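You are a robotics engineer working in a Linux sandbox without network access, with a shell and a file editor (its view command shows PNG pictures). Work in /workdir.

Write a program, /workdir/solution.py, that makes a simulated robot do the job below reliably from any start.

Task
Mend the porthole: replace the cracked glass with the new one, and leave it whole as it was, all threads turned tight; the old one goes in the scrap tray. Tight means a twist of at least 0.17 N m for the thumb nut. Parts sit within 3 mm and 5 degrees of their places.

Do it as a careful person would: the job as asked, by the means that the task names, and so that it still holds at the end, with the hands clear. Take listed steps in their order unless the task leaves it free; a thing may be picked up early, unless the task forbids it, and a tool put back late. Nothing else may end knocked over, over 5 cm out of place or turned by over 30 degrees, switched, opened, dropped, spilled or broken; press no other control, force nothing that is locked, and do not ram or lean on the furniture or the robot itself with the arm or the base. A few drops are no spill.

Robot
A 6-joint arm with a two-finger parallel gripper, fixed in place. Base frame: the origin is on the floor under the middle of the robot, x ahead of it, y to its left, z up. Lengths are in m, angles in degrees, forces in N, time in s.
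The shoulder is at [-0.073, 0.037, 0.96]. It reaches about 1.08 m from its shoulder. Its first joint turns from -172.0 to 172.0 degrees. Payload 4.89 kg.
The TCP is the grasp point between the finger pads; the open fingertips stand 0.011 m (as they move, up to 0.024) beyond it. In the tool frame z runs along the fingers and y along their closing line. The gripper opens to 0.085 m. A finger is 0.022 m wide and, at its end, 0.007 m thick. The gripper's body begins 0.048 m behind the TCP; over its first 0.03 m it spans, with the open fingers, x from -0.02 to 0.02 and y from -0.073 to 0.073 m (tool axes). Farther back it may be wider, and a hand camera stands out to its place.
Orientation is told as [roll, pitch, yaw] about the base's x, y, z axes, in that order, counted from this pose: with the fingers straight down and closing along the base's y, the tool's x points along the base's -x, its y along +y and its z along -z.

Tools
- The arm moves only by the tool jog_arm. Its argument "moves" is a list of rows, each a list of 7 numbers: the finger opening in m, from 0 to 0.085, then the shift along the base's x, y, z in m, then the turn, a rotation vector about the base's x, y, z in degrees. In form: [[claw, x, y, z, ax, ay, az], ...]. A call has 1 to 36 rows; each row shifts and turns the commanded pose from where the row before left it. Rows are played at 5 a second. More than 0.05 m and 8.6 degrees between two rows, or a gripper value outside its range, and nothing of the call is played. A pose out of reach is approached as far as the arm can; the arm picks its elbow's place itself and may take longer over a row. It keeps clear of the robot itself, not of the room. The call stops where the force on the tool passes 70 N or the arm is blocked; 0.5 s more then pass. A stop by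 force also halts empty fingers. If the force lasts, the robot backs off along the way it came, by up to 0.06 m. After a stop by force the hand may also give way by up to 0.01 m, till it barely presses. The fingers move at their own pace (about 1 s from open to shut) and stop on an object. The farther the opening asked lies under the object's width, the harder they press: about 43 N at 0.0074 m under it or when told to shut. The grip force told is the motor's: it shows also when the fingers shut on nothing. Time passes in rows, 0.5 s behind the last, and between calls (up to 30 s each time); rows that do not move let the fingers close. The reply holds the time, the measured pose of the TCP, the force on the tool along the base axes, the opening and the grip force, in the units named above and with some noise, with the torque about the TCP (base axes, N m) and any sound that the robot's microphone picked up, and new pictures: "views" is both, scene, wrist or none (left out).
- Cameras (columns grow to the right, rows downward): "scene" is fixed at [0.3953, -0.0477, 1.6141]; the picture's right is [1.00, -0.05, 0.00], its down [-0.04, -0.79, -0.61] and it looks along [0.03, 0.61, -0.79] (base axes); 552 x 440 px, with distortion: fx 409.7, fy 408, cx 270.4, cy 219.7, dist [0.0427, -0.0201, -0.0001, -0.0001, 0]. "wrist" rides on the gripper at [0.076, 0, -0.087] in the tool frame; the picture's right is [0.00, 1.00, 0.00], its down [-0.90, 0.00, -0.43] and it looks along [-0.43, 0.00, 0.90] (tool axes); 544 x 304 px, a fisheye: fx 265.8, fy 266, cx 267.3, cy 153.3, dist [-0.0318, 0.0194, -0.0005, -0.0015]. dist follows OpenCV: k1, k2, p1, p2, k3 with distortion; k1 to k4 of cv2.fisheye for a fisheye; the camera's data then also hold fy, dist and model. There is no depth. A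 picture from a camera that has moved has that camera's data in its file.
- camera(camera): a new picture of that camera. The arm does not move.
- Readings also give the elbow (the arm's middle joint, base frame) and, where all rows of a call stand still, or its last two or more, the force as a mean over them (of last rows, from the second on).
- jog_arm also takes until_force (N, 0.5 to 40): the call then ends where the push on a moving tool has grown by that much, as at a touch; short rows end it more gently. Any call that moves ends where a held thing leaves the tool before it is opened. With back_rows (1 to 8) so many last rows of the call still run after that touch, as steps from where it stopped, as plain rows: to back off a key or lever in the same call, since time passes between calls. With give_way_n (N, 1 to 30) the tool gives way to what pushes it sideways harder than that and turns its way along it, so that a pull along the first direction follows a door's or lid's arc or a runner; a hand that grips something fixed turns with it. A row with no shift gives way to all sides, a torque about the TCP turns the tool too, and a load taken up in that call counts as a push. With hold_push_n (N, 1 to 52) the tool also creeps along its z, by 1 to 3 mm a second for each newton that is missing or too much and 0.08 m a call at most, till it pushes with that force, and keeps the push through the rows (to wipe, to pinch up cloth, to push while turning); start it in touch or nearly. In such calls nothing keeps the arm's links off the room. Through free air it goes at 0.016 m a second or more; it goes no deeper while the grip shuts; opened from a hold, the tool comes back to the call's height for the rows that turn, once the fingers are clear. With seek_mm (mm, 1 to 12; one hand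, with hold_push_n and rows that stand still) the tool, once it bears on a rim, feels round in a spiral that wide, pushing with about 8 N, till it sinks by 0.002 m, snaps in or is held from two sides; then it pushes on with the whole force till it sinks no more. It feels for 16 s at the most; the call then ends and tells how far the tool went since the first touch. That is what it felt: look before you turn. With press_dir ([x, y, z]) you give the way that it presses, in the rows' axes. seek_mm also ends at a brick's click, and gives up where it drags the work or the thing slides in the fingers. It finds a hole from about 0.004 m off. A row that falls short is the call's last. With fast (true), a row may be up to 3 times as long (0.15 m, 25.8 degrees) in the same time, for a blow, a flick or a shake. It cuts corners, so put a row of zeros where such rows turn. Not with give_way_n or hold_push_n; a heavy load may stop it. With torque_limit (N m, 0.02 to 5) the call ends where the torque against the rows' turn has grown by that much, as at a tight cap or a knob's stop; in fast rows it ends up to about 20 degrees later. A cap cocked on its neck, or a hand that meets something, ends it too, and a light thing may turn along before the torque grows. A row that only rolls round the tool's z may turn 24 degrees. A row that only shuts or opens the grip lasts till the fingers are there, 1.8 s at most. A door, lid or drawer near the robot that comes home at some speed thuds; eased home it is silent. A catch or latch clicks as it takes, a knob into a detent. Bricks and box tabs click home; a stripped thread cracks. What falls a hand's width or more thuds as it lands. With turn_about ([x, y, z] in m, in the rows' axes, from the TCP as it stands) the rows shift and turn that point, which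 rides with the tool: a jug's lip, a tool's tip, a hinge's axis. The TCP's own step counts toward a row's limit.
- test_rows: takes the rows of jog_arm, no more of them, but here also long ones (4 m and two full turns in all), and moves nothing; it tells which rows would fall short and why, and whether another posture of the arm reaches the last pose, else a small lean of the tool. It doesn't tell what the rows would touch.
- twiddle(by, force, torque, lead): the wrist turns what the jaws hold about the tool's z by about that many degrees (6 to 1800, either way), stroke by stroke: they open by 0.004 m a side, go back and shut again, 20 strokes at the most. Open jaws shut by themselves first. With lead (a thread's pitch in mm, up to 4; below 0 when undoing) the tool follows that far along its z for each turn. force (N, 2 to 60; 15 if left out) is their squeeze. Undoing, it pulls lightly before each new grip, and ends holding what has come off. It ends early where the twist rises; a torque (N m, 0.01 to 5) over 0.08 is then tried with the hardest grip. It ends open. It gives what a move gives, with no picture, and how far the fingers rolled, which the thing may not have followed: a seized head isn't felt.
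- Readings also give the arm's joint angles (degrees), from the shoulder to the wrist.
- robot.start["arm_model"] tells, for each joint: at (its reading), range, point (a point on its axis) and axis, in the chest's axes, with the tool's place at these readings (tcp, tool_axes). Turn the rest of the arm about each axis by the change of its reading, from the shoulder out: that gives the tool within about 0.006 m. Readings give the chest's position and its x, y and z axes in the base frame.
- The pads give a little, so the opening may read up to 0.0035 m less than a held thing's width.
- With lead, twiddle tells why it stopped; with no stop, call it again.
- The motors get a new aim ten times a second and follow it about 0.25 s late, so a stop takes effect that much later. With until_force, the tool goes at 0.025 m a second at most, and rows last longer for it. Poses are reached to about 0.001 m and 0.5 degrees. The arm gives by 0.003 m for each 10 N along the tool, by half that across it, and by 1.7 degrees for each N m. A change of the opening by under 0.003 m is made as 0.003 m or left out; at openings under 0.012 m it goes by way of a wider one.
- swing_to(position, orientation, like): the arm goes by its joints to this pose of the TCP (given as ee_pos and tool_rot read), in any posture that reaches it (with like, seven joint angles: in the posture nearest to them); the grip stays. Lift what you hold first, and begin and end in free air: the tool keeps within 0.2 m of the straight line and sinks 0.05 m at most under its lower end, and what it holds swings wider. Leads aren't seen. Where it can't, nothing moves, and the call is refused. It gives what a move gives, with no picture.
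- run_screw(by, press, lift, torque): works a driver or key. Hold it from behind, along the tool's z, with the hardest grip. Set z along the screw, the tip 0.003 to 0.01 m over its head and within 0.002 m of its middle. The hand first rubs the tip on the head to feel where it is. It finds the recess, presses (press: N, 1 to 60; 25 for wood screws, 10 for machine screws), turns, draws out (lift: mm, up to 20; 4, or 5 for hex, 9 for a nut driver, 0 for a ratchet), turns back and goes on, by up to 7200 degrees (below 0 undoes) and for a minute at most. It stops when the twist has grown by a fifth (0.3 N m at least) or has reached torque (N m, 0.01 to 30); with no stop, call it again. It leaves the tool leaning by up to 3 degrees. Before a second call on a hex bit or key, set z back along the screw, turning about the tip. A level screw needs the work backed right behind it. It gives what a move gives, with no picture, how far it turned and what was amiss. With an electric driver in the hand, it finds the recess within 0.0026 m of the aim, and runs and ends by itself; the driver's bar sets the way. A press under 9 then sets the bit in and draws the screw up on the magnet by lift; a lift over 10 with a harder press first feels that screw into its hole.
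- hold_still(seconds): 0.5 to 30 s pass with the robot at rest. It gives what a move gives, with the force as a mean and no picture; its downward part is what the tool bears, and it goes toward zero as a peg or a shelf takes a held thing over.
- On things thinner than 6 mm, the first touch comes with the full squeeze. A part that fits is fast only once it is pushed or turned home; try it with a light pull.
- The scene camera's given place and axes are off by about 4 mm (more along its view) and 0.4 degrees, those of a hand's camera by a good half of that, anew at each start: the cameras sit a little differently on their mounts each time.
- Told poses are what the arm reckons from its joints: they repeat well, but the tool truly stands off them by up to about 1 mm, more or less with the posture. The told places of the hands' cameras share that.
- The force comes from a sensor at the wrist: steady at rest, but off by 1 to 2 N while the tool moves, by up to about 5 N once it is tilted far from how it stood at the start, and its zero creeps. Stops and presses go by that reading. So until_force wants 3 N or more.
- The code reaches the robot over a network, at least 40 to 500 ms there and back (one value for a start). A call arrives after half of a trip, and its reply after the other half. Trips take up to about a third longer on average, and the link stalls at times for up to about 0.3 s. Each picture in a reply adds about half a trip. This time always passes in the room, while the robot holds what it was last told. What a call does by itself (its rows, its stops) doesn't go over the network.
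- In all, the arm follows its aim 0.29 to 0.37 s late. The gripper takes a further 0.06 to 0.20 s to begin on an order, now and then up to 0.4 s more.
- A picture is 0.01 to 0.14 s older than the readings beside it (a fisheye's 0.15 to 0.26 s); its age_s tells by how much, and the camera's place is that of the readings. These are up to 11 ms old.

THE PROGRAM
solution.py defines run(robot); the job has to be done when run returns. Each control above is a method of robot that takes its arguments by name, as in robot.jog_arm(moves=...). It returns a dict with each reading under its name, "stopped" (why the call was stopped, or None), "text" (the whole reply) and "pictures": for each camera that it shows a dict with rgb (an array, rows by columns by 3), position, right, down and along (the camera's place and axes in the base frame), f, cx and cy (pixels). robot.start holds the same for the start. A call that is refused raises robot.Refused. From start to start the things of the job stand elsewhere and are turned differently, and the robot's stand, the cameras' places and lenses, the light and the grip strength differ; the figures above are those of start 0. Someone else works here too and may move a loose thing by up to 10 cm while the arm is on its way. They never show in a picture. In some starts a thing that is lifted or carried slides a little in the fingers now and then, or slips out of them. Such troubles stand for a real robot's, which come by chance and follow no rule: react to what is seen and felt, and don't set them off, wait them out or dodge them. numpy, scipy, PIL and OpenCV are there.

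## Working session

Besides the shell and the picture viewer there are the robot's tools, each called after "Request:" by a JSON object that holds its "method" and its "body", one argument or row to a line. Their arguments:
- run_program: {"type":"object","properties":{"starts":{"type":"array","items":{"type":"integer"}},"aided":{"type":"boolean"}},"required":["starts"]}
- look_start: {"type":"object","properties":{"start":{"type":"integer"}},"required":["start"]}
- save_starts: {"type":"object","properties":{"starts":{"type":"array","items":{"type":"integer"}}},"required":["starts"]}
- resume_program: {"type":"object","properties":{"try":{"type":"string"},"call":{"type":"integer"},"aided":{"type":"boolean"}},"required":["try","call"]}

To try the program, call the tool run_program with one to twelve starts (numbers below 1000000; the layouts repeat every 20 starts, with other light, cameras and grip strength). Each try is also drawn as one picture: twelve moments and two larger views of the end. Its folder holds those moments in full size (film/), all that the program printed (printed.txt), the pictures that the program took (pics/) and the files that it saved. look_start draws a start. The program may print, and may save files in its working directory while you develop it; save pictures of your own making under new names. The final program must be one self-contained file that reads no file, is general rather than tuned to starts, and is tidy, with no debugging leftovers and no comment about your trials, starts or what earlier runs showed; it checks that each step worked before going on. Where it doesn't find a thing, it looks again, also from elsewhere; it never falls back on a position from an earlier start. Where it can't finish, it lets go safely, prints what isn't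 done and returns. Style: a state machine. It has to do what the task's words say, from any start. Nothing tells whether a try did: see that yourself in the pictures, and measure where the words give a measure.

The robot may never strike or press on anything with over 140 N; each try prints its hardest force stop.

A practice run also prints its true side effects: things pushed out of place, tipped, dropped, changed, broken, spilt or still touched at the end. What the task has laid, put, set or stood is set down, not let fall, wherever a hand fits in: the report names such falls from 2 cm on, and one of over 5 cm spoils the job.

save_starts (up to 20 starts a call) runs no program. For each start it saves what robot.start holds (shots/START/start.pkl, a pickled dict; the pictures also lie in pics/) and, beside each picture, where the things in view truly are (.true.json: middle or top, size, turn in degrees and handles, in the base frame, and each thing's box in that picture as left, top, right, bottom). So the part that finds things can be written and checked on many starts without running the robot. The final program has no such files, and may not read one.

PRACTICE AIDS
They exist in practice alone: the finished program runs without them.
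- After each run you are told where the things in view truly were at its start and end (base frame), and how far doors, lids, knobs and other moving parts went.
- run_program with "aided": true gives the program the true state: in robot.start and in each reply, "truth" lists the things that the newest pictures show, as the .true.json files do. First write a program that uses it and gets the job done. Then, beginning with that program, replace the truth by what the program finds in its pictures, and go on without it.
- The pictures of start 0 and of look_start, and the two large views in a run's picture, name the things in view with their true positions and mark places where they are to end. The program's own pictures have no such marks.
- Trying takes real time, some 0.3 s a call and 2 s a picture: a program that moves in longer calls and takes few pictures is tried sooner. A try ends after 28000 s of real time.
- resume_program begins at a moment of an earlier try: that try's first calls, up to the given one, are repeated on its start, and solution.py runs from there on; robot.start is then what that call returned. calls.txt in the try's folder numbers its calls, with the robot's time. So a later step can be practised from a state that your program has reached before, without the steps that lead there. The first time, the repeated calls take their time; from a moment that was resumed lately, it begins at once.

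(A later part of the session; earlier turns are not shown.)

```bash
cd /workdir && cat x_exp6.py x_exp7.py x_drop.py; ls runs/023_start341 | head -100 | tr '\n' ' '; cat runs/023_start341/printed.txt; ls runs/023_start341/film; df -h . | tail -1
```

```text
def _show(job, tag):
    job.arm.opening = WIDE
    job.bench.check(job.bench.frame)
    out = []
    for n in job.bench.nuts:
        if not n.fitted: out.append("-"); continue
        t = min([t for t in _ST["truth"] if t["name"] == "thumb nut"], key=lambda t: np.linalg.norm(np.array(t["centre"]) - n.where[:3, 3]))
        out.append("%d z%.0f" % (t["yaw"], 1000 * t["centre"][2]))
    _log("PROF NUTS", tag, out, [(t["name"][9:], t["centre"], t["tilt"]) for t in _ST["truth"] if t["name"] in ("porthole guard", "porthole gasket", "porthole bezel")])
_CNT = {}
def _stroke(self, nut, angle, *a, f=Spanner.stroke, **k):
    w = self.arm.wrist; r = f(self, nut, angle, *a, **k); _CNT[nut] = _CNT.get(nut, 0) + self.arm.wrist - w; return r
Spanner.stroke = _stroke
def _prof(job, nut, total, step, limit=0.4, go=True):
    sp, arm = job.spanner, job.arm
    if go: sp.go_to(nut, -160 if total < 0 else 160)
    out = []; c = _CNT.get(nut, 0)
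    for _ in range(int(abs(total / step))):
        sp.stroke(nut, np.sign(total) * step); tz = arm.reading["wrist_torque"][2] - sp.idle; out.append("%d" % round(100 * tz))
        if abs(tz) > limit: break
    _log("PROF", nut.name, "from %.0f to %.0f:" % (c, _CNT[nut]), " ".join(out), "Fz", arm.reading["ft_force"][2]); return abs(tz) > limit
def _thread(job, nut):
    arm, bench, handler, spanner = job.arm, job.bench, job.handler, job.spanner
    bench.look_at(nut); handler.take(nut)
    start = raised(nut.seat, THREAD * PITCH)
    h = handler.insert(start, 0.0018, arm.heading(apply(bench.frame.where, start[:3, 3])) + 155)
    spanner.turns_out[nut] = THREAD; _CNT[nut] = 0
    _log("PROF catches", nut.name, "%.1f" % (1000 * h), spanner.catches(nut))
    handler.held, nut.fitted = None, True
    spanner.run_down(nut); spanner.let_go(); bench.check(bench.frame)

_Y = {}
def _count(job, tag):
    job.arm.opening = WIDE
    for _ in range(2):
        job.bench.check(job.bench.frame)
        ts = [min([t for t in _ST["truth"] if t["name"] == "thumb nut"], key=lambda t: np.linalg.norm(np.array(t["centre"]) - n.where[:3, 3])) for n in job.bench.nuts]
        if len({id(t) for t in ts}) == 3: break
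    fy = [t for t in _ST["truth"] if t["name"] == "porthole frame"][0]["yaw"]
    for n, t in zip(job.bench.nuts, ts):
        y = t["yaw"] - fy
        _Y[n] = (y, _CNT[n] - 2160) if n not in _Y else (y, _Y[n][1] + wrap(_Y[n][0] - y))
    _log("PROF COUNT", tag, [round(_Y[n][1]) for n in job.bench.nuts], "frame", fy, "t=%.0f" % _ST["t"])
def _grip(job, nut, wrist):
    sp, arm = job.spanner, job.arm
    sp.turns_out[nut] = 0.0; sp.go_to(nut, wrist); arm.set_fingers(nut.squeeze)
def _turn(job, nut, angle, step=ROLL_STEP, wrist=None, **k):
    _grip(job, nut, np.sign(angle) * min(160, abs(angle) / 2) + 25 * (RANDOM.random() - 0.5) if wrist is None else wrist)
    job.arm.play(job.arm.roll_rows(angle, step), **k); job.spanner.let_go()
def _level(job):
    for _ in range(8):
        far = [n for n in job.bench.nuts if abs(_Y[n][1] + 35) > 12]
        if not far: break
        for n in sorted(far, key=lambda n: -_Y[n][1]): _turn(job, n, np.clip(_Y[n][1] + 35, -150, 150))
        _count(job, "level")
def _rounds(job, name, fn, rounds):
    for r in range(rounds):
        for n in job.bench.nuts: fn(job, n)
        _count(job, name)
    for n in job.bench.nuts:
        job.spanner.turns_out[n] = 0.0; job.spanner.go_to(n, 0)
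        _prof(job, n, 30, 5, limit=9, go=False); _prof(job, n, -50, 5, limit=9, go=False); job.spanner.let_go()
    _count(job, "tested")
def _normal(job, n): _turn(job, n, -60)
def _slow(job, n): _turn(job, n, -60, 4)
def _fast(job, n):
    try: _turn(job, n, -140, 70, fast=True)
    except job.arm.robot.Refused as e: _log("PROF refused", e); _turn(job, n, -75, 25, fast=True)
def _rock(job, n):
    _grip(job, n, -60); a = job.arm
    a.play((a.roll_rows(-48) + a.still() + a.roll_rows(24) + a.still()) * 3 + a.roll_rows(-48)); job.spanner.let_go()
def _wiggle(job, n):
    _grip(job, n, -40); a = job.arm; rows = []; last = np.zeros(3)
    for i in range(1, 17):
        now = polar(0.0015, 100 * i) * (i < 16); rows.append([a.opening, *np.round(now - last, 4).tolist(), 0, 0, -5]); last = now
    a.play(rows); job.spanner.let_go()
def _push(job, n): _turn(job, n, -70, 12, hold_push_n=8)
def _pull(job, n):
    _grip(job, n, -40); a = job.arm
    a.play([[a.opening, 0, 0, 0.0016, 0, 0, 0]] + a.roll_rows(-70, 12)); job.spanner.let_go()
def _twid(job, n):
    a = job.arm; job.spanner.turns_out[n] = 0.0; job.spanner.go_to(n, -60)
    a.reading = o = a.robot.twiddle(by=70, force=60, torque=0.6, lead=1); a.aim = a.hand
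    _log("PROF twiddle", o["text"].split("chest axes")[1].replace("\n", " | ")[56:]); job.spanner.let_go()
def _relieve(job, n):
    others = [m for m in job.bench.nuts if m is not n]
    for m in others: _turn(job, m, 35)
    _turn(job, n, -60, 12)
    for m in others: _turn(job, m, -60, 12)
def _regrip(job, n):
    a = job.arm; _grip(job, n, -40); rows = []
    for i in range(4):
        rows += a.roll_rows(-22, 11) + a.still() + [[0.03, 0, 0, 0, 0, 0, 0]] + [[n.squeeze, 0, 0, 0, 0, 0, 0]]
    a.play(rows); job.spanner.let_go()
_PLAN = {0: [(_normal, 9), (_fast, 7)], 1: [(_fast, 9), (_rock, 6)], 2: [(_rock, 7), (_wiggle, 7)], 6: [(_wiggle, 8), (_push, 7)], 9: [(_push, 8), (_pull, 7)],
         11: [(_pull, 8), (_twid, 6)], 12: [(_twid, 7), (_normal, 8)], 13: [(_normal, 2), (_relieve, 4)], 10: [(_normal, 2), (_relieve, 4)], 7: [(_regrip, 6), (_slow, 7)]}
def tighten_nuts(job):
    _count(job, "start"); plan = _ST.setdefault("plan", _PLAN[_ST["lay"]])
    while plan:
        fn, rounds = plan.pop(0)
        if fn is not _relieve: _level(job)
        _rounds(job, fn.__name__, fn, rounds)
Job.tighten_nuts = tighten_nuts
def _ft(self, f=Job.find_tray): _ST.setdefault("lay", _layout()); return f(self)
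_ft.__name__ = "find_tray"; Job.find_tray = _ft
def _cat(self, nut, f=Spanner.catches): _CNT[nut] = 0; return f(self, nut)
Spanner.catches = _cat
TIME_LIMIT = 1500

def _show(job, tag):
    job.arm.opening = WIDE
    job.bench.check(job.bench.frame)
    out = []
    for n in job.bench.nuts:
        if not n.fitted: out.append("-"); continue
        t = min([t for t in _ST["truth"] if t["name"] == "thumb nut"], key=lambda t: np.linalg.norm(np.array(t["centre"]) - n.where[:3, 3]))
        out.append("%d z%.0f" % (t["yaw"], 1000 * t["centre"][2]))
    _log("PROF NUTS", tag, out, [(t["name"][9:], t["centre"], t["tilt"]) for t in _ST["truth"] if t["name"] in ("porthole guard", "porthole gasket", "porthole bezel")])
_CNT = {}
def _stroke(self, nut, angle, *a, f=Spanner.stroke, **k):
    w = self.arm.wrist; r = f(self, nut, angle, *a, **k); _CNT[nut] = _CNT.get(nut, 0) + self.arm.wrist - w; return r
Spanner.stroke = _stroke
def _prof(job, nut, total, step, limit=0.4, go=True):
    sp, arm = job.spanner, job.arm
    if go: sp.go_to(nut, -160 if total < 0 else 160)
    out = []; c = _CNT.get(nut, 0)
    for _ in range(int(abs(total / step))):
        sp.stroke(nut, np.sign(total) * step); tz = arm.reading["wrist_torque"][2] - sp.idle; out.append("%d" % round(100 * tz))
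        if abs(tz) > limit: break
    _log("PROF", nut.name, "from %.0f to %.0f:" % (c, _CNT[nut]), " ".join(out), "Fz", arm.reading["ft_force"][2]); return abs(tz) > limit
def _thread(job, nut):
    arm, bench, handler, spanner = job.arm, job.bench, job.handler, job.spanner
    bench.look_at(nut); handler.take(nut)
    start = raised(nut.seat, THREAD * PITCH)
    h = handler.insert(start, 0.0018, arm.heading(apply(bench.frame.where, start[:3, 3])) + 155)
    spanner.turns_out[nut] = THREAD; _CNT[nut] = 0
    _log("PROF catches", nut.name, "%.1f" % (1000 * h), spanner.catches(nut))
    handler.held, nut.fitted = None, True
    spanner.run_down(nut); spanner.let_go(); bench.check(bench.frame)
def _after(name, fn):
    f = getattr(Job, name)
    def g(self):
        r = f(self)
        if r is None or r.__name__ != name: r = fn(self) or r
        return r
    g.__name__ = name; setattr(Job, name, g)
# mode: (glass, guard turn, order, swap)
_MODE = {0: ("new", 0, (1, 2, 0), 0), 1: ("new", 0, (2, 0, 1), 0), 2: ("new", 0, (0, 1, 2), 1), 6: ("new", 120, (0, 1, 2), 0), 9: ("old", 120, (0, 1, 2), 0), 11: ("old", 0, (0, 1, 2), 0),
         12: ("new", 0, (1, 0, 2), 0), 13: ("new", 0, (2, 1, 0), 1), 10: ("new", 120, (1, 2, 0), 0), 7: ("old", 120, (1, 2, 0), 0), 15: ("new", 0, (0, 2, 1), 0), 19: ("old", 0, (2, 1, 0), 1)}
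def _m(): return _MODE[_ST.setdefault("lay", _layout())]
def _old(j):
    b = j.bench
    if _m()[0] == "old":
        while not j.put_aside(b.old_glass): pass
        b.new_glass, b.old_glass = b.old_glass, b.new_glass
        return j.fit_new_glass
_after("remove_bezel", _old)
def _prep(j):
    b = j.bench
    if _ST.get("prep"): return
    _ST["prep"] = 1; _log("PROF MODE", _m())
    b.guard.seat = b.guard.seat @ pose(yaw=_m()[1])
    if _m()[3]: b.nuts[0].seat, b.nuts[1].seat, b.nuts[2].seat = b.nuts[1].seat, b.nuts[2].seat, b.nuts[0].seat
_after("fit_bezel", _prep)
def _ft(self, f=Job.find_tray): _m(); return f(self)
_ft.__name__ = "find_tray"; Job.find_tray = _ft
def _back(job, nut, to):
    sp = job.spanner
    while _CNT[nut] > to + 3:
        sp.go_to(nut, 160); sp.stroke(nut, min(320, _CNT[nut] - to)); sp.let_go()
def fit_nuts(job):
    nuts = [job.bench.nuts[i] for i in _m()[2]]; sp = job.spanner
    done = _ST.setdefault("done", [])
    for nut in nuts:
        if nut in done: continue
        if not nut.fitted: _thread(job, nut)
        _prof(job, nut, -260, 5, limit=0.22); sp.let_go(); _show(job, "lone")
        sp.turns_out[nut] = 0.0; _back(job, nut, 1700); done.append(nut)
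    for nut in nuts:
        sp.go_to(nut, -160); sp.stroke(nut, -320); sp.let_go()
    for total in (-80, -20, -20, -15, -15, -15, -15, -15, -15):
        for nut in nuts: _prof(job, nut, total, 5, limit=9); sp.let_go()
        _show(job, "round")
    for nut in nuts:
        sp.go_to(nut, 0); _prof(job, nut, 40, 5, limit=9, go=False); sp.let_go()
Job.fit_nuts = fit_nuts
TIME_LIMIT = 1500

import os as _os
_RNG = np.random.default_rng(int.from_bytes(_os.urandom(4), "little"))
_DROPS = {}
def _carry(self, goal, f=Handler.carry):
    job = _ST["job"]; part = self.held; key = (part.name, job.pending.__name__[:3])
    chance = _CHANCE(part)
    if _DROPS.get(key, 0) >= _MOST or _RNG.random() > chance: return f(self, goal)
    arm = self.arm; play = arm.play
    def cut(rows, **k):
        arm.play = play
        n = int(_RNG.integers(0, len(rows))); _DROPS[key] = _DROPS.get(key, 0) + 1
        for r in rows[n:]: r[0] = min(WIDE, part.width + 0.008)
        arm.opening = min(WIDE, part.width + 0.008)
        play(rows[:n + 2], **k); _log("DROP", part.name, n, len(rows), _f(arm.hand @ self.grip))
        raise Dropped("let fall on purpose")
    arm.play = cut
    try: f(self, goal)
    finally: arm.play = play
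Handler.carry = _carry
def _final(self, f=Job.finish):
    self.pending, p = self.test_nuts, self.pending
    try: self.free_hand(); self.bench.check(self.bench.frame)
    except Exception: pass
    self.pending = p; f(self)
Job.finish = _final
000.pkl 001.pkl 002.pkl 003.pkl 004.pkl 005.pkl 006.pkl 007.pkl 008.pkl 009.pkl 010.pkl 011.pkl 012.pkl 013.pkl 014.pkl 015.pkl 016.pkl 017.pkl 018.pkl 019.pkl 020.pkl 021.pkl 022.pkl 023.pkl 024.pkl 025.pkl 026.pkl 027.pkl 028.pkl 029.pkl 030.pkl 031.pkl 032.pkl 033.pkl 034.pkl 035.pkl 036.pkl 037.pkl 038.pkl 039.pkl 040.pkl 041.pkl 042.pkl 043.pkl 044.pkl 045.pkl 046.pkl 047.pkl 048.pkl 049.pkl 050.pkl 051.pkl 052.pkl 053.pkl 054.pkl 055.pkl 056.pkl 057.pkl 058.pkl 059.pkl 060.pkl 061.pkl 062.pkl 063.pkl 064.pkl 065.pkl 066.pkl 067.pkl 068.pkl 069.pkl 070.pkl 071.pkl 072.pkl 073.pkl 074.pkl 075.pkl 076.pkl 077.pkl 078.pkl calls.txt film film.png log.txt map1.pk map2.pk pics printed.txt solution.py state105.pk state107.pk state11.pk state117.pk state119.pk state130.pk state133.pk state150.pk state167.pk state36.pk state38.pk state6.pk cpu 41 1 notes; 1685 Done: the porthole has its new glass and is tight; the old g
00_0s.png
01_56s.png
02_107s.png
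03_190s.png
04_265s.png
05_420s.png
06_578s.png
07_851s.png
08_998s.png
09_1232s.png
10_1438s.png
11_1689s.png
/dev/vda        252G   11G   72G  13% /
```

```bash
cd /workdir && for s in 341 342 352 353 355 350; do echo "=== $s"; grep -h "^PROF" runs/023_start$s/log.txt | grep -v catches | sed -e 's/PROF //' -e 's/ Fz.*//' -e "s/\[('guard.*//" -e "s/\[('gasket.*//" -e "s/\[('bezel.*//" | grep -v "^NUTS" | awk 'NR==1 || NR>4' | cut -c1-110 | paste - - - | sed 's/ nut from//g' | cut -c1-260; done
```

```text
=== 341
MODE ('new', 0, (2, 0, 1), 0)	third 2020 to 2100: 1 4 4 3 0 2 2 1 1 1 2 3 5 1 3 2	first 2020 to 2100: 1 2 1 -1 20 17 8 9 25 1 1 0 1 -1 2 5
second 2020 to 2100: 5 33 29 24 15 4 22 15 22 28 35 30 24 18 8 -3	third 2100 to 2120: 2 5 6 6	first 2100 to 2120: 24 18 9 7
second 2100 to 2119: 17 20 14 7	third 2120 to 2140: 0 20 9 2	first 2120 to 2140: 24 27 14 4
second 2119 to 2139: 24 26 19 10	third 2140 to 2155: 5 9 7	first 2140 to 2155: 28 26 17
second 2139 to 2154: 22 32 22	third 2155 to 2169: 9 4 4	first 2155 to 2170: 26 26 16
second 2154 to 2168: 17 27 26	third 2169 to 2184: 11 15 1	first 2170 to 2184: 33 27 19
second 2168 to 2183: 21 29 30	third 2184 to 2198: 1 4 7	first 2184 to 2199: 30 28 19
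second 2183 to 2197: 0 2 4	third 2198 to 2213: 3 4 4	first 2199 to 2214: 2 3 3
second 2197 to 2212: 3 0 1	third 2213 to 2228: 3 8 6	first 2214 to 2228: 2 3 2
second 2212 to 2227: 0 4 3	third 2228 to 2188: -1 -5 -4 -4 -3 -4 -2 -3	first 2228 to 2188: -4 -3 -4 -4 -3 -2 -2 -4
second 2227 to 2187: 1 -4 -5 -4 -6 -3 0 -3		
=== 342
MODE ('new', 0, (0, 1, 2), 1)	first 2020 to 2100: 4 2 3 3 3 2 1 4 2 2 4 4 3 2 3 3	second 2020 to 2100: 3 2 3 2 3 4 3 2 2 4 3 2 3 3 1 3
third 2020 to 2100: 4 2 1 2 1 2 1 1 2 2 2 1 2 4 1 2	first 2100 to 2120: 3 1 3 3	second 2100 to 2120: 2 3 3 2
third 2100 to 2120: 4 2 2 3	first 2120 to 2140: 0 3 2 4	second 2120 to 2140: 2 4 5 1
third 2120 to 2140: 4 7 8 3	first 2140 to 2155: 6 15 1	second 2140 to 2155: 6 6 6
third 2140 to 2154: 2 1 2	first 2155 to 2169: 22 17 12	second 2155 to 2169: -1 10 11
third 2154 to 2169: 2 3 3	first 2169 to 2184: 10 7 18	second 2169 to 2184: 18 25 16
third 2169 to 2184: 13 6 21	first 2184 to 2198: 3 22 20	second 2184 to 2198: 37 35 26
third 2184 to 2198: 15 9 17	first 2198 to 2213: 7 10 21	second 2198 to 2213: 28 35 29
third 2198 to 2213: 15 8 13	first 2213 to 2227: 14 12 21	second 2213 to 2227: 26 34 26
third 2213 to 2227: 17 10 14	first 2227 to 2187: -13 -17 -13 -27 -24 -19 -12 -15	second 2227 to 2187: -2 -10 -13 -8 -7 -4 -5 -5
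third 2227 to 2187: -2 -2 -2 -2 -1 -1 -3 -4		
=== 352
MODE ('new', 0, (1, 0, 2), 0)	second 2020 to 2100: 4 19 24 31 37 42 37 30 23 14 15 34 39 32 24 15	first 2020 to 2099: 2 3 2 2 2 2 1 1 2 2 2 2 2 3 2 1
third 2021 to 2100: 5 3 4 3 3 2 4 2 3 2 2 2 3 3 2 4	second 2100 to 2120: 1 3 2 1	first 2099 to 2119: 2 1 2 2
third 2100 to 2121: 1 2 3 2	second 2120 to 2139: 2 2 1 2	first 2119 to 2139: 1 3 2 2
third 2121 to 2140: 1 4 3 2	second 2139 to 2154: 1 2 1	first 2139 to 2154: 2 1 3
third 2140 to 2155: 3 2 2	second 2154 to 2169: 4 4 5	first 2154 to 2169: 0 3 4
third 2155 to 2170: 4 8 8	second 2169 to 2184: 3 5 7	first 2169 to 2184: 3 4 3
third 2170 to 2184: 11 15 19	second 2184 to 2199: 8 10 11	first 2184 to 2198: 2 3 4
third 2184 to 2199: 10 26 33	second 2199 to 2213: 8 16 17	first 2198 to 2213: 4 2 2
third 2199 to 2213: 10 8 30	second 2213 to 2228: 11 26 16	first 2213 to 2228: 2 3 2
third 2213 to 2228: 5 10 25	second 2228 to 2188: -14 -15 -13 -12 -11 -10 -11 -6	first 2228 to 2188: -4 -4 -3 -3 -4 -3 -4 -4
third 2228 to 2188: -5 -16 -10 -11 -10 -8 -9 -8		
=== 353
MODE ('new', 0, (2, 1, 0), 1)	third 2020 to 2100: 5 4 4 5 9 7 23 9 13 17 20 17 12 20 25 28	second 2020 to 2100: 6 5 5 3 4 6 4 4 7 5 6 5 4 3 5 6
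first 2020 to 2100: 4 5 7 3 4 6 4 4 6 5 6 4 7 3 9 5	third 2100 to 2119: 19 4 11 24	second 2100 to 2120: 7 9 5 3
first 2100 to 2120: 5 5 5 5	third 2119 to 2139: 15 15 3 22	second 2120 to 2140: 3 4 2 3
first 2120 to 2139: 2 3 1 2	third 2139 to 2154: 9 12 4	second 2140 to 2154: 2 5 10
first 2139 to 2154: 5 4 6	third 2154 to 2168: 21 17 8	second 2154 to 2169: 7 3 3
first 2154 to 2169: 4 7 6	third 2168 to 2183: 17 21 14	second 2169 to 2184: 5 4 4
first 2169 to 2184: 6 3 6	third 2183 to 2198: 16 23 20	second 2184 to 2199: 2 7 8
first 2184 to 2198: 4 12 10	third 2198 to 2212: 23 22 18	second 2199 to 2213: 13 5 3
first 2198 to 2213: 9 7 6	third 2212 to 2226: 19 29 21	second 2213 to 2228: 3 0 3
first 2213 to 2228: 1 5 7	third 2226 to 2186: 2 -13 -19 -26 -23 -21 -19 -15	second 2228 to 2188: -5 -9 -6 -13 -4 -1 -3 -2
first 2228 to 2188: -3 -8 -8 -9 -6 -19 -6 -6		
=== 355
MODE ('new', 0, (0, 2, 1), 0)	first 2020 to 2100: 1 2 2 2 2 3 2 2 2 1 2 3 2 2 3 1	third 2020 to 2100: 2 2 2 3 2 1 3 3 2 2 1 2 1 1 2 3
second 2020 to 2099: 3 3 3 3 4 3 3 2 3 3 3 2 3 3 4 4	first 2100 to 2119: 2 1 1 3	third 2100 to 2120: -1 1 2 2
second 2099 to 2119: 4 3 2 3	first 2119 to 2139: 3 5 3 3	third 2120 to 2140: -1 2 4 3
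second 2119 to 2139: 2 3 3 3	first 2139 to 2154: 1 0 1	third 2140 to 2154: 4 4 5
second 2139 to 2154: 6 4 7	first 2154 to 2169: 2 3 2	third 2154 to 2169: 4 11 12
second 2154 to 2168: 5 13 16	first 2169 to 2184: 2 3 3	third 2169 to 2184: 19 22 13
second 2168 to 2183: 15 0 13	first 2184 to 2199: 3 2 2	third 2184 to 2198: 26 31 21
second 2183 to 2198: 19 13 10	first 2199 to 2213: 1 3 3	third 2198 to 2212: 17 34 39
second 2198 to 2213: 11 16 4	first 2213 to 2228: 2 4 4	third 2212 to 2226: 2 21 34
second 2213 to 2227: 10 18 7	first 2228 to 2188: 1 -3 0 0 -3 -2 -2 -1	third 2226 to 2186: -20 -27 -21 -17 -20 -13 -10 -9
second 2227 to 2188: -6 -8 -8 -8 -7 -7 -7 -5		
=== 350
MODE ('new', 120, (1, 2, 0), 0)	second 2020 to 2099: 9 23 31 41 33 24 16 3 22 38 34 24 19 9 15 37	third 2020 to 2100: 2 3 3 2 5 6 8 1 3 5 4 3 2 4 10 15
first 2020 to 2100: 3 3 3 1 3 1 0 3 2 3 1 3 2 4 4 2	second 2099 to 2119: 19 8 16 32	third 2100 to 2120: 7 14 2 2
first 2100 to 2119: 2 1 1 0	second 2119 to 2138: 18 11 12 31	third 2120 to 2140: 2 3 4 5
first 2119 to 2139: 0 1 1 -1	second 2138 to 2153: 18 13 10	third 2140 to 2155: 3 15 10
first 2139 to 2154: 3 1 2	second 2153 to 2167: 8 11 7	third 2155 to 2170: 15 9 4
first 2154 to 2169: 3 1 0	second 2167 to 2182: 11 5 -3	third 2170 to 2185: 4 4 8
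first 2169 to 2184: 2 1 2	second 2182 to 2197: 14 14 8	third 2185 to 2199: 6 7 16
first 2184 to 2199: 0 3 1	second 2197 to 2212: 17 11 -4	third 2199 to 2214: 11 21 17
first 2199 to 2214: 7 -1 1	second 2212 to 2227: 16 15 4	third 2214 to 2229: 2 3 8
first 2214 to 2229: 3 6 2	second 2227 to 2187: -10 -16 -10 -6 -17 -22 -25 -18	third 2229 to 2189: -11 -17 -13 -8 -16 -3 0 -2
first 2229 to 2189: -2 -3 6 -2 -4 -4 -3 -1		
```

```bash
cd /workdir && for s in 341 342 352 353 355 350 351 347 359; do echo "=== $s"; grep -h "^PROF" runs/023_start$s/log.txt | head -10 | sed -e 's/PROF //' -e 's/ Fz.*//' | cut -c1-250; done
```

```text
=== 341
MODE ('new', 0, (2, 0, 1), 0)
catches third nut 0.5 True
third nut from 2031 to 2291: 1 2 2 2 1 2 1 2 -1 3 1 2 1 2 2 2 3 1 3 2 0 0 1 2 2 0 1 5 1 0 1 4 2 3 2 2 2 2 1 2 1 2 2 3 1 2 2 3 1 3 1 2
NUTS lone ['-', '-', '-7 z807'] [('gasket', [0.532, 0.366, 0.784], 1), ('bezel', [0.544, 0.367, 0.793], 1), ('guard', [0.543, 0.367, 0.807], 1)]
catches first nut 0.1 True
first nut from 2031 to 2090: 1 1 2 0 3 2 4 14 14 7 9 26
NUTS lone ['-130 z808', '-', '-136 z809'] [('gasket', [0.533, 0.366, 0.783], 0), ('bezel', [0.545, 0.367, 0.792], 0), ('guard', [0.544, 0.368, 0.807], 0)]
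catches second nut 0.9 True
second nut from 2028 to 2047: -2 19 20 35
NUTS lone ['-100 z809', '-113 z808', '-136 z809'] [('gasket', [0.533, 0.366, 0.783], 0), ('bezel', [0.545, 0.367, 0.792], 0), ('guard', [0.544, 0.367, 0.807], 0)]
=== 342
MODE ('new', 0, (0, 1, 2), 1)
catches first nut 0.3 True
first nut from 2031 to 2291: 0 1 2 3 2 3 3 2 2 1 1 3 3 2 2 1 2 3 4 2 1 3 1 2 2 3 4 2 3 3 1 2 3 4 2 2 1 3 2 4 3 3 2 2 3 1 2 2 2 1 5 3
NUTS lone ['-11 z807', '-', '-'] [('gasket', [0.573, 0.471, 0.784], 1), ('bezel', [0.584, 0.473, 0.793], 1), ('guard', [0.584, 0.473, 0.807], 1)]
catches second nut 1.0 True
second nut from 2031 to 2291: 3 4 3 4 4 4 4 3 2 4 2 4 2 3 4 2 3 3 2 3 4 3 4 4 4 5 4 4 5 4 3 3 4 4 4 3 5 5 3 3 4 4 3 3 2 5 4 3 5 5 3 3
NUTS lone ['-141 z809', '1 z807', '-'] [('gasket', [0.573, 0.471, 0.784], 1), ('bezel', [0.584, 0.473, 0.793], 1), ('guard', [0.585, 0.473, 0.807], 1)]
catches third nut 1.0 True
third nut from 2030 to 2290: 4 4 4 2 4 4 4 2 3 4 4 5 4 4 3 4 4 3 6 7 4 3 6 5 5 3 4 6 5 5 4 4 3 3 4 4 5 4 4 5 5 6 4 5 3 5 4 5 5 4 3 4
NUTS lone ['-141 z809', '-129 z809', '-15 z807'] [('gasket', [0.572, 0.471, 0.784], 1), ('bezel', [0.583, 0.473, 0.792], 1), ('guard', [0.583, 0.474, 0.807], 1)]
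=== 352
MODE ('new', 0, (1, 0, 2), 0)
catches second nut 0.4 True
second nut from 2030 to 2290: 5 5 4 5 4 3 3 3 4 4 5 5 3 3 4 3 5 4 4 -2 4 5 4 4 5 5 4 4 4 4 5 4 4 5 4 4 5 4 4 4 5 5 5 6 5 3 5 5 5 3 4 7
NUTS lone ['-', '-13 z807', '-'] [('gasket', [0.642, 0.427, 0.784], 1), ('bezel', [0.653, 0.428, 0.793], 1), ('guard', [0.652, 0.428, 0.807], 1)]
catches first nut 1.6 False
first nut from 2030 to 2290: 1 2 3 3 2 2 3 2 3 2 3 2 3 3 2 4 2 2 4 3 3 1 2 2 3 2 2 2 3 3 2 3 4 2 4 2 2 2 2 3 2 2 2 2 2 1 2 3 2 1 3 2
NUTS lone ['-1 z808', '-144 z809', '-'] [('gasket', [0.642, 0.427, 0.783], 0), ('bezel', [0.653, 0.428, 0.792], 0), ('guard', [0.653, 0.428, 0.806], 0)]
catches third nut 0.2 True
third nut from 2030 to 2290: 2 2 0 1 3 3 3 2 2 3 2 2 2 1 3 2 2 4 2 2 1 2 3 3 4 2 3 3 3 3 2 2 2 3 3 2 2 2 3 3 2 2 2 2 3 3 2 1 2 1 3 3
NUTS lone ['-130 z810', '-144 z809', '-29 z807'] [('gasket', [0.642, 0.427, 0.784], 1), ('bezel', [0.653, 0.428, 0.793], 1), ('guard', [0.654, 0.428, 0.807], 1)]
=== 353
MODE ('new', 0, (2, 1, 0), 1)
catches third nut 0.7 True
third nut from 2030 to 2290: 3 2 5 2 5 2 4 5 4 2 4 3 0 5 3 4 4 3 4 6 0 2 5 4 6 3 3 4 6 4 4 6 5 6 5 6 4 5 4 5 6 5 4 5 6 4 4 2 3 4 7 6
NUTS lone ['-', '-', '-17 z807'] [('gasket', [0.464, 0.462, 0.784], 1), ('bezel', [0.476, 0.46, 0.792], 1), ('guard', [0.476, 0.461, 0.807], 1)]
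catches second nut 0.2 True
second nut from 2030 to 2049: 4 11 20 27
NUTS lone ['-', '-109 z808', '-147 z809'] [('gasket', [0.464, 0.462, 0.783], 0), ('bezel', [0.476, 0.46, 0.792], 0), ('guard', [0.476, 0.46, 0.807], 0)]
catches first nut 0.6 True
first nut from 2030 to 2290: -2 1 1 1 0 0 -2 2 1 1 0 2 0 -1 0 1 0 0 0 2 5 2 0 1 0 1 2 3 3 0 0 3 1 3 1 -1 1 2 1 2 2 2 3 0 -2 1 2 2 1 3 3 0
NUTS lone ['15 z807', '-121 z809', '-147 z809'] [('gasket', [0.464, 0.462, 0.784], 1), ('bezel', [0.476, 0.46, 0.793], 1), ('guard', [0.476, 0.46, 0.807], 1)]
=== 355
MODE ('new', 0, (0, 2, 1), 0)
catches first nut 1.3 False
first nut from 2030 to 2290: -1 2 1 2 3 3 3 2 1 2 3 3 4 2 2 2 1 3 3 2 3 2 2 1 3 2 3 2 1 2 1 2 2 2 1 2 2 2 2 1 1 1 1 1 3 1 1 3 1 1 1 1
NUTS lone ['15 z808', '-', '-'] [('gasket', [0.637, 0.473, 0.783], 0), ('bezel', [0.649, 0.472, 0.792], 0), ('guard', [0.65, 0.472, 0.806], 0)]
catches third nut 0.9 True
third nut from 2030 to 2290: 3 2 3 2 3 2 3 2 2 2 2 2 3 3 2 3 3 3 4 1 3 3 3 3 3 4 3 4 3 3 3 3 3 2 4 3 2 3 3 3 4 3 3 3 3 3 3 3 3 3 2 3
NUTS lone ['-115 z810', '-', '35 z807'] [('gasket', [0.637, 0.472, 0.784], 1), ('bezel', [0.649, 0.471, 0.793], 1), ('guard', [0.65, 0.471, 0.807], 1)]
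catches second nut 0.8 True
second nut from 2030 to 2290: 2 1 2 1 1 3 2 3 3 2 2 3 2 2 4 3 3 3 4 2 3 3 3 3 2 3 4 3 2 3 2 3 3 2 2 3 3 4 4 3 3 5 3 3 4 3 2 5 5 4 4 4
NUTS lone ['-115 z810', '10 z807', '-95 z809'] [('gasket', [0.637, 0.472, 0.784], 1), ('bezel', [0.649, 0.471, 0.793], 1), ('guard', [0.648, 0.471, 0.807], 1)]
=== 350
MODE ('new', 120, (1, 2, 0), 0)
catches second nut 0.8 True
second nut from 2030 to 2040: 13 28
NUTS lone ['-', '-105 z808', '-'] [('gasket', [0.708, 0.461, 0.783], 0), ('bezel', [0.719, 0.46, 0.792], 0), ('guard', [0.702, 0.472, 0.807], 0)]
catches third nut 0.3 True
third nut from 2031 to 2290: -3 1 0 1 1 0 1 0 2 2 0 -1 0 0 2 2 0 2 2 0 0 2 0 3 1 1 1 3 2 1 2 1 0 1 0 2 2 0 3 2 0 -1 0 2 1 0 0 0 1 2 2 0
NUTS lone ['-', '-135 z809', '-2 z807'] [('gasket', [0.708, 0.461, 0.784], 1), ('bezel', [0.72, 0.46, 0.793], 1), ('guard', [0.703, 0.471, 0.807], 1)]
catches first nut 0.6 True
first nut from 2030 to 2290: 1 -1 0 0 2 1 -1 0 0 1 2 0 -1 2 1 2 1 0 2 3 0 -1 1 0 0 -2 1 1 1 1 1 0 1 0 1 2 2 -1 1 1 2 2 0 1 4 1 0 1 2 3 3 0
NUTS lone ['-3 z807', '-135 z809', '-131 z809'] [('gasket', [0.708, 0.462, 0.784], 1), ('bezel', [0.72, 0.46, 0.792], 1), ('guard', [0.702, 0.472, 0.807], 1)]
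=== 351
MODE ('old', 0, (0, 1, 2), 0)
catches first nut -0.4 True
first nut from 2031 to 2155: 3 2 3 3 1 3 2 2 2 3 2 1 2 3 2 2 2 2 3 1 5 10 14 19 25
NUTS lone ['145 z807', '-', '-'] [('gasket', [0.533, 0.475, 0.783], 0), ('bezel', [0.545, 0.475, 0.792], 0), ('guard', [0.545, 0.476, 0.806], 0)]
catches second nut -0.2 True
second nut from 2030 to 2155: 2 2 3 2 3 3 4 3 3 2 2 2 3 3 3 2 2 4 4 2 6 11 17 20 26
NUTS lone ['-120 z809', '151 z807', '-'] [('gasket', [0.533, 0.475, 0.784], 0), ('bezel', [0.545, 0.475, 0.792], 0), ('guard', [0.544, 0.475, 0.807], 0)]
catches third nut 1.3 True
third nut from 2030 to 2290: 2 3 3 4 2 2 3 3 3 2 2 3 2 3 3 2 3 3 3 3 3 2 2 2 3 2 2 2 2 3 2 2 2 2 2 2 2 3 1 3 2 2 2 3 3 3 3 2 2 3 2 3
NUTS lone ['-119 z809', '-114 z809', '13 z807'] [('gasket', [0.533, 0.474, 0.783], 0), ('bezel', [0.545, 0.474, 0.792], 0), ('guard', [0.545, 0.474, 0.806], 0)]
=== 347
MODE ('old', 120, (1, 2, 0), 0)
catches second nut 0.5 True
second nut from 2030 to 2259: 2 2 3 1 2 2 2 2 2 2 0 2 2 2 2 1 1 2 2 1 3 1 3 2 2 2 2 3 3 3 3 2 2 2 1 1 3 2 3 3 3 3 20 9 9 31
NUTS lone ['-', '77 z807', '-'] [('gasket', [0.481, 0.461, 0.784], 1), ('bezel', [0.493, 0.461, 0.792], 1), ('guard', [0.474, 0.471, 0.807], 1)]
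catches third nut 0.6 True
third nut from 2030 to 2164: 3 2 3 3 3 2 3 3 3 3 3 3 2 1 4 2 2 1 3 2 3 3 4 9 12 18 24
NUTS lone ['-', '-88 z809', '144 z807'] [('gasket', [0.481, 0.46, 0.784], 0), ('bezel', [0.493, 0.461, 0.792], 0), ('guard', [0.475, 0.471, 0.807], 0)]
catches first nut 0.2 True
first nut from 2030 to 2160: 3 2 3 2 3 1 1 2 3 1 3 3 3 2 3 1 2 2 3 3 3 4 8 14 17 22
NUTS lone ['149 z807', '-88 z809', '-126 z809'] [('gasket', [0.481, 0.461, 0.783], 0), ('bezel', [0.492, 0.461, 0.792], 0), ('guard', [0.474, 0.472, 0.806], 0)]
=== 359
MODE ('old', 0, (2, 1, 0), 1)
catches third nut 0.5 True
third nut from 2030 to 2214: 18 9 0 1 2 2 2 2 0 2 1 4 3 3 3 2 2 2 3 3 1 2 2 2 2 2 1 3 1 3 2 3 1 0 4 19 41
NUTS lone ['-', '-', '116 z807'] [('gasket', [0.511, 0.457, 0.783], 0), ('bezel', [0.523, 0.459, 0.792], 0), ('guard', [0.523, 0.458, 0.806], 0)]
catches second nut -0.4 True
second nut from 2030 to 2160: 1 2 1 1 3 4 2 2 3 2 3 2 3 2 3 3 2 3 3 4 3 9 13 18 22 27
NUTS lone ['-', '136 z807', '-90 z809'] [('gasket', [0.511, 0.457, 0.784], 0), ('bezel', [0.523, 0.459, 0.792], 0), ('guard', [0.524, 0.458, 0.807], 0)]
catches first nut 0.1 True
first nut from 2030 to 2160: 2 2 3 2 4 4 2 1 2 2 2 1 2 3 2 2 2 2 1 4 5 11 5 14 19 22
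NUTS lone ['142 z807', '-134 z809', '-90 z809'] [('gasket', [0.511, 0.457, 0.784], 0), ('bezel', [0.523, 0.459, 0.792], 0), ('guard', [0.523, 0.458, 0.807], 0)]
```

```bash
cd /workdir && tail -22 x_exp5.py; echo ------; tail -22 x_exp4.py; echo -----; tail -25 x_exp3.py
```

```text
        for nut in nuts:
            if not nut.fitted: _thread(job, nut)
        for total in (-100, -20, -20, -20, -20, -30, -30, -30, -45, -45):
            for nut in nuts: _prof(job, nut, total, 5, limit=9); job.spanner.let_go()
            _show(job, "round")
    elif mode == "twiddle":
        for nut in nuts:
            if not nut.fitted: _thread(job, nut); _tw(job, nut, 1500)
        for nut in nuts: _tw(job, nut, 500)
        for nut in nuts: _prof(job, nut, 40, 5, limit=9); job.spanner.let_go()
    else:
        _thread(job, nuts[0]); _deep(job, nuts[0], 6)
Job.fit_nuts = fit_nuts
def _old(j):
    if _MODE[_layout()] == "parked":
        while not j.put_aside(j.bench.old_glass): pass
        return j.fit_nuts
_after("remove_bezel", _old)
_after("scrap_old_glass", lambda j: j.fit_nuts if _MODE[_layout()] == "noglass" else None)
_after("fit_new_glass", lambda j: j.fit_nuts if _MODE[_layout()] == "glassonly" else None)
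_after("fit_bezel", lambda j: j.fit_nuts if _MODE[_layout()] == "noguard" else None)
TIME_LIMIT = 1100
------
        b.new_glass, b.old_glass = b.old_glass, b.new_glass
        return j.fit_new_glass
_after("remove_bezel", _old)
def _fng(self):
    b, h = self.bench, self.handler; glass = b.new_glass; mode = _MODE[_layout()]
    b.look_at(glass)
    t = min([t for t in _ST["truth"] if "glass" in t["name"]], key=lambda t: np.linalg.norm(np.array(t["centre"]) - glass.where[:3, 3]))
    h.take(glass); yaw = yaw_of(b.frame.where)
    if mode in ("yaw", "old", "oldturned"):
        yaw += wrap(yaw_of(self.arm.aim) + (yaw - 90) - t["yaw"] - yaw, 180) + (20 if mode == "oldturned" else 0)
    h.insert(glass.seat, 0.0022, yaw); h.release(); b.confirm_seat(glass)
    _log("PROF glass", mode, [(t["name"], t["centre"], t["yaw"]) for t in _ST["truth"] if "glass" in t["name"] or "frame" in t["name"]])
    _touch(self, GLASS, "glass after", _P())
    return self.fit_bezel
_fng.__name__ = "fit_new_glass"; Job.fit_new_glass = _fng
_after("fit_bezel", lambda j: _ring(j, "bezel after"))
def _guard(j):
    _touch(j, KNOB, "knob after", _P())
    for nut in j.bench.nuts: _thread(j, nut); _seat(j, nut)
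    _touch(j, KNOB, "knob end"); _ST["stop"] = "fit_nuts"
_after("fit_guard", _guard)
TIME_LIMIT = 1500
-----
    b = job.bench; _show(job, "start"); _aside(job, *b.nuts, b.guard); _refit(job, b.guard); _all(job)
def _E6(job):
    b = job.bench; _show(job, "start"); _aside(job, *b.nuts, b.guard, b.bezel); b.gasket.fitted = False
    _refit(job, b.bezel); _refit(job, b.guard); _all(job)
def _E5(job):
    arm, sp = job.arm, job.spanner
    _show(job, "down")
    for r in range(2):
        for nut in job.bench.nuts:
            sp.go_to(nut, -100)
            arm.reading = o = arm.robot.twiddle(by=500, force=20, torque=0.3, lead=1); arm.aim = arm.hand
            _log("PROF twiddle", o["text"].replace("\n", " | ")[:700]); sp.turns_out[nut] = 0.0; sp.let_go()
        _show(job, "twiddled")
    for nut in job.bench.nuts: _prof(job, nut, 30, 5); sp.let_go()
_EARLY = {0: _E1, 1: _E2, 2: _E3, 3: _E4, 6: _E6}
def _rn(self, f=Job.remove_nuts):
    return _EARLY[_layout()](self) if _layout() in _EARLY else f(self)
_rn.__name__ = "remove_nuts"; Job.remove_nuts = _rn
def _tn(self): _E5(self)
_tn.__name__ = "tighten_nuts"; Job.tighten_nuts = _tn
def _fg(self): return self.find_tray
_fg.__name__ = "find_new_glass"
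def _fg2(self, f=Job.find_new_glass): return self.find_tray if _layout() in _EARLY else f(self)
_fg2.__name__ = "find_new_glass"; Job.find_new_glass = _fg2
TIME_LIMIT = 1400
```

```bash
cd /workdir && sed -n '/^_MODE/p;/^def _deep/,/^def fit_nuts/p' x_exp5.py; sed -n '/^def fit_nuts/,/elif mode/p' x_exp5.py; for d in runs/021_start*; do echo "=== $d"; grep -h "^PROF" $d/log.txt | head -9 | sed -e 's/PROF //' -e 's/ Fz.*//' | cut -c1-230; done
```

```text
_MODE = {0: "noglass", 1: "noguard", 2: "alone", 6: "even", 9: "parked", 11: "glassonly", 12: "twiddle", 13: "alone", 10: "twiddle"}
def _deep(job, nut, strokes, step=10):
    for _ in range(strokes):
        job.spanner.turns_out[nut] = 0.0
        nut.seat = pose(nut.seat[:3, 3] * (1, 1, 0) + (0, 0, 0.06 - max(0, _CNT[nut] - 2160) / 360000))
        _prof(job, nut, -320, step, limit=9); hit = max(_ST["tz"][-20:]) > 30
        if hit: _prof(job, nut, 30, 5, go=False, limit=9); _prof(job, nut, -45, 5, go=False, limit=9)
        job.spanner.let_go(); _show(job, "seat")
        if hit and max(_ST["tz"][-5:]) > 25: break
def _tw(job, nut, by):
    arm, sp = job.arm, job.spanner
    sp.go_to(nut, -100)
    arm.reading = o = arm.robot.twiddle(by=by, force=20, torque=0.3, lead=1); arm.aim = arm.hand
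    _log("PROF twiddle", nut.name, o["ee_pos"][2], o["text"].split("chest axes")[1].replace("\n", " | ")[50:]); sp.turns_out[nut] = 0.0; sp.let_go(); _show(job, "tw")
def fit_nuts(job):
def fit_nuts(job):
    mode, nuts = _MODE[_layout()], job.bench.nuts
    if mode == "even":
        for nut in nuts:
            if not nut.fitted: _thread(job, nut)
        for total in (-100, -20, -20, -20, -20, -30, -30, -30, -45, -45):
            for nut in nuts: _prof(job, nut, total, 5, limit=9); job.spanner.let_go()
            _show(job, "round")
    elif mode == "twiddle":
=== runs/021_start300
catches first nut 0.1 True
first nut from 2031 to 2350: 3 1 3 2 3 2 2 2 2 3 5 16 24 28 17 20 28 15 20 28 10 20 25 16 20 26 15 19 28 16 22 28
NUTS seat ['137 z807', '-', '-'] [('gasket', [0.67, 0.546, 0.744], 0), ('bezel', [0.682, 0.544, 0.752], 0), ('guard', [0.355, 0.525, 0.75], 0)]
first nut from 2350 to 2669: 21 27 16 19 26 15 21 27 14 20 27 15 20 26 15 21 27 15 21 25 14 20 27 12 20 27 14 19 24 15 20 25
NUTS seat ['137 z807', '-', '-'] [('gasket', [0.67, 0.546, 0.744], 0), ('bezel', [0.682, 0.544, 0.752], 0), ('guard', [0.355, 0.525, 0.75], 0)]
first nut from 2669 to 2989: 21 27 16 19 29 15 22 28 18 19 27 15 21 29 17 21 28 16 20 27 16 22 30 16 20 29 15 22 29 16 20 28
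first nut from 2989 to 2959: -12 -16 -26 -22 -19 -12
first nut from 2959 to 3004: 16 21 25 24 37 29 16 16 8
NUTS seat ['137 z807', '-', '-'] [('gasket', [0.67, 0.546, 0.744], 0), ('bezel', [0.682, 0.544, 0.752], 0), ('guard', [0.355, 0.525, 0.75], 0)]
=== runs/021_start301
catches first nut 0.3 True
first nut from 2030 to 2350: -1 1 1 0 1 0 2 0 2 3 6 15 23 39 25 8 37 27 7 39 26 10 39 26 10 39 25 8 38 26 10 39
first nut from 2350 to 2321: -27 -27 -25 -15 -12 -9
first nut from 2321 to 2365: 9 13 16 22 23 38 32 24 18
NUTS seat ['123 z807', '-', '-'] [('gasket', [0.531, 0.367, 0.784], 0), ('bezel', [0.543, 0.368, 0.792], 0), ('guard', [0.392, 0.272, 0.75], 0)]
=== runs/021_start302
catches first nut 0.2 True
first nut from 2031 to 2350: 1 0 3 1 2 -2 4 3 4 2 4 4 1 5 3 4 5 3 4 3 2 3 4 3 3 2 4 3 5 3 5 2
NUTS seat ['-63 z807', '-', '-'] [('gasket', [0.573, 0.471, 0.784], 1), ('bezel', [0.585, 0.474, 0.792], 2), ('guard', [0.585, 0.473, 0.807], 2)]
first nut from 2350 to 2670: 2 3 3 4 4 3 1 3 2 3 5 3 -2 3 5 2 4 4 3 8 3 4 4 4 4 4 3 5 8 4 1 4
NUTS seat ['-23 z806', '-', '-'] [('gasket', [0.572, 0.471, 0.786], 5), ('bezel', [0.585, 0.473, 0.793], 5), ('guard', [0.585, 0.474, 0.808], 5)]
first nut from 2670 to 2990: 4 3 4 4 5 8 3 1 5 6 5 4 7 5 25 10 22 3 8 11 11 34 14 4 9 9 6 0 27 5 12 10
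first nut from 2990 to 2961: -4 -8 -8 -8 -7 -12
first nut from 2961 to 3005: 4 3 1 6 10 8 7 5 32
NUTS seat ['55 z805', '-', '-'] [('gasket', [0.572, 0.471, 0.787], 8), ('bezel', [0.585, 0.473, 0.794], 8), ('guard', [0.585, 0.474, 0.808], 8)]
=== runs/021_start306
catches first nut 0.0 True
catches second nut -0.8 True
catches third nut 1.1 True
first nut from 2030 to 2130: 1 5 2 4 3 5 2 5 3 3 4 5 3 5 4 2 3 3 2 2
second nut from 2031 to 2130: 1 0 1 2 0 1 1 0 1 0 -1 2 1 0 2 1 0 1 0 3
third nut from 2030 to 2130: 1 2 3 4 0 1 3 4 2 4 4 2 2 2 2 2 4 3 8 7
NUTS round ['150 z808', '164 z807', '148 z807'] [('gasket', [0.567, 0.465, 0.783], 0), ('bezel', [0.579, 0.466, 0.792], 0), ('guard', [0.579, 0.466, 0.806], 0)]
first nut from 2130 to 2149: 4 10 26 5
second nut from 2130 to 2150: 3 4 4 7
=== runs/021_start309
catches first nut -0.8 True
first nut from 2030 to 2349: 2 2 2 4 3 3 3 3 3 2 8 18 24 34 15 35 34 15 34 35 15 32 34 10 34 33 14 34 33 11 32 32
first nut from 2349 to 2320: -15 -15 -26 -23 -19 -14
first nut from 2320 to 2365: 17 22 22 33 41 34 25 10 11
NUTS seat ['134 z807', '-', '-'] [('gasket', [0.462, 0.59, 0.744], 0), ('bezel', [0.474, 0.588, 0.752], 0), ('guard', [0.483, 0.348, 0.75], 0)]
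first nut from 2365 to 2684: 30 35 15 33 34 15 30 35 14 32 33 16 32 32 13 32 33 15 32 33 14 33 34 15 33 33 13 31 33 14 33 33
first nut from 2684 to 2655: -13 -16 -26 -25 -20 -15
first nut from 2655 to 2699: 16 20 23 31 41 33 24 15 10
NUTS seat ['134 z807', '-', '-'] [('gasket', [0.462, 0.59, 0.744], 0), ('bezel', [0.474, 0.588, 0.752], 0), ('guard', [0.483, 0.348, 0.75], 0)]
=== runs/021_start311
catches first nut 0.0 True
first nut from 2031 to 2350: 3 1 1 3 3 2 2 3 3 3 6 16 27 26 12 30 33 13 34 32 15 34 33 16 34 31 15 35 32 15 34 32
first nut from 2350 to 2321: -12 -13 -23 -23 -18 -14
first nut from 2321 to 2365: 19 23 26 32 40 30 23 13 14
NUTS seat ['139 z807', '-', '-'] [('gasket', [0.39, 0.347, 0.744], 0), ('bezel', [0.401, 0.347, 0.752], 0), ('guard', [0.377, 0.476, 0.75], 0)]
first nut from 2365 to 2684: 28 33 14 31 30 14 33 32 15 32 31 14 32 30 13 31 25 13 34 30 15 29 26 13 32 31 15 32 32 14 31 30
first nut from 2684 to 2655: -14 -16 -25 -25 -19 -14
first nut from 2655 to 2700: 15 22 25 30 39 31 25 15 12
NUTS seat ['139 z807', '-', '-'] [('gasket', [0.39, 0.347, 0.744], 0), ('bezel', [0.401, 0.347, 0.752], 0), ('guard', [0.377, 0.476, 0.75], 0)]
=== runs/021_start312
catches first nut -0.0 True
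twiddle first nut 0.83 0]] | fingers rolled: 572.0 | strokes: 5 | stopped: the twist at the wrist rose to the torque asked for
NUTS tw ['6 z806', '-', '-'] [('gasket', [0.641, 0.428, 0.786], 5), ('bezel', [0.653, 0.429, 0.793], 5), ('guard', [0.654, 0.429, 0.808], 5)]
catches second nut 0.5 True
twiddle second nut 0.8319 0]] | fingers rolled: 1.0 | strokes: 2 | stopped: the twist at the wrist rose to the torque asked for
NUTS tw ['20 z806', '-99 z811', '-'] [('gasket', [0.641, 0.428, 0.785], 4), ('bezel', [0.653, 0.429, 0.793], 4), ('guard', [0.653, 0.43, 0.807], 4)]
catches third nut 0.5 True
twiddle third nut 0.8319 0]] | fingers rolled: 28.0 | strokes: 2 | stopped: the twist at the wrist rose to the torque asked for
NUTS tw ['40 z806', '-89 z811', '-162 z810'] [('gasket', [0.639, 0.428, 0.785], 3), ('bezel', [0.653, 0.429, 0.793], 3), ('guard', [0.653, 0.429, 0.807], 3)]
=== runs/021_start313
catches first nut -0.4 True
first nut from 2031 to 2350: 2 2 3 4 2 4 2 3 3 1 3 2 2 2 3 1 3 4 3 3 3 3 3 3 3 3 4 5 4 4 5 5
NUTS seat ['-53 z807', '-', '-'] [('gasket', [0.465, 0.462, 0.784], 2), ('bezel', [0.477, 0.46, 0.792], 2), ('guard', [0.476, 0.46, 0.807], 2)]
first nut from 2350 to 2670: 2 4 3 4 6 4 3 5 4 3 5 3 4 7 3 4 4 4 3 5 3 5 7 3 4 5 4 3 3 6 4 8
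NUTS seat ['-13 z806', '-', '-'] [('gasket', [0.464, 0.462, 0.786], 5), ('bezel', [0.476, 0.46, 0.793], 6), ('guard', [0.477, 0.46, 0.808], 6)]
first nut from 2670 to 2989: 3 2 4 4 2 3 3 5 14 3 4 4 5 4 5 4 6 9 28 8 5 11 9 44 31 15 8 6 12 14 33 34
first nut from 2989 to 2960: -13 -12 -5 -3 -5 -6
first nut from 2960 to 3004: 8 7 8 24 34 8 5 6 11
NUTS seat ['57 z805', '-', '-'] [('gasket', [0.464, 0.462, 0.787], 8), ('bezel', [0.476, 0.46, 0.794], 8), ('guard', [0.477, 0.46, 0.808], 8)]
```

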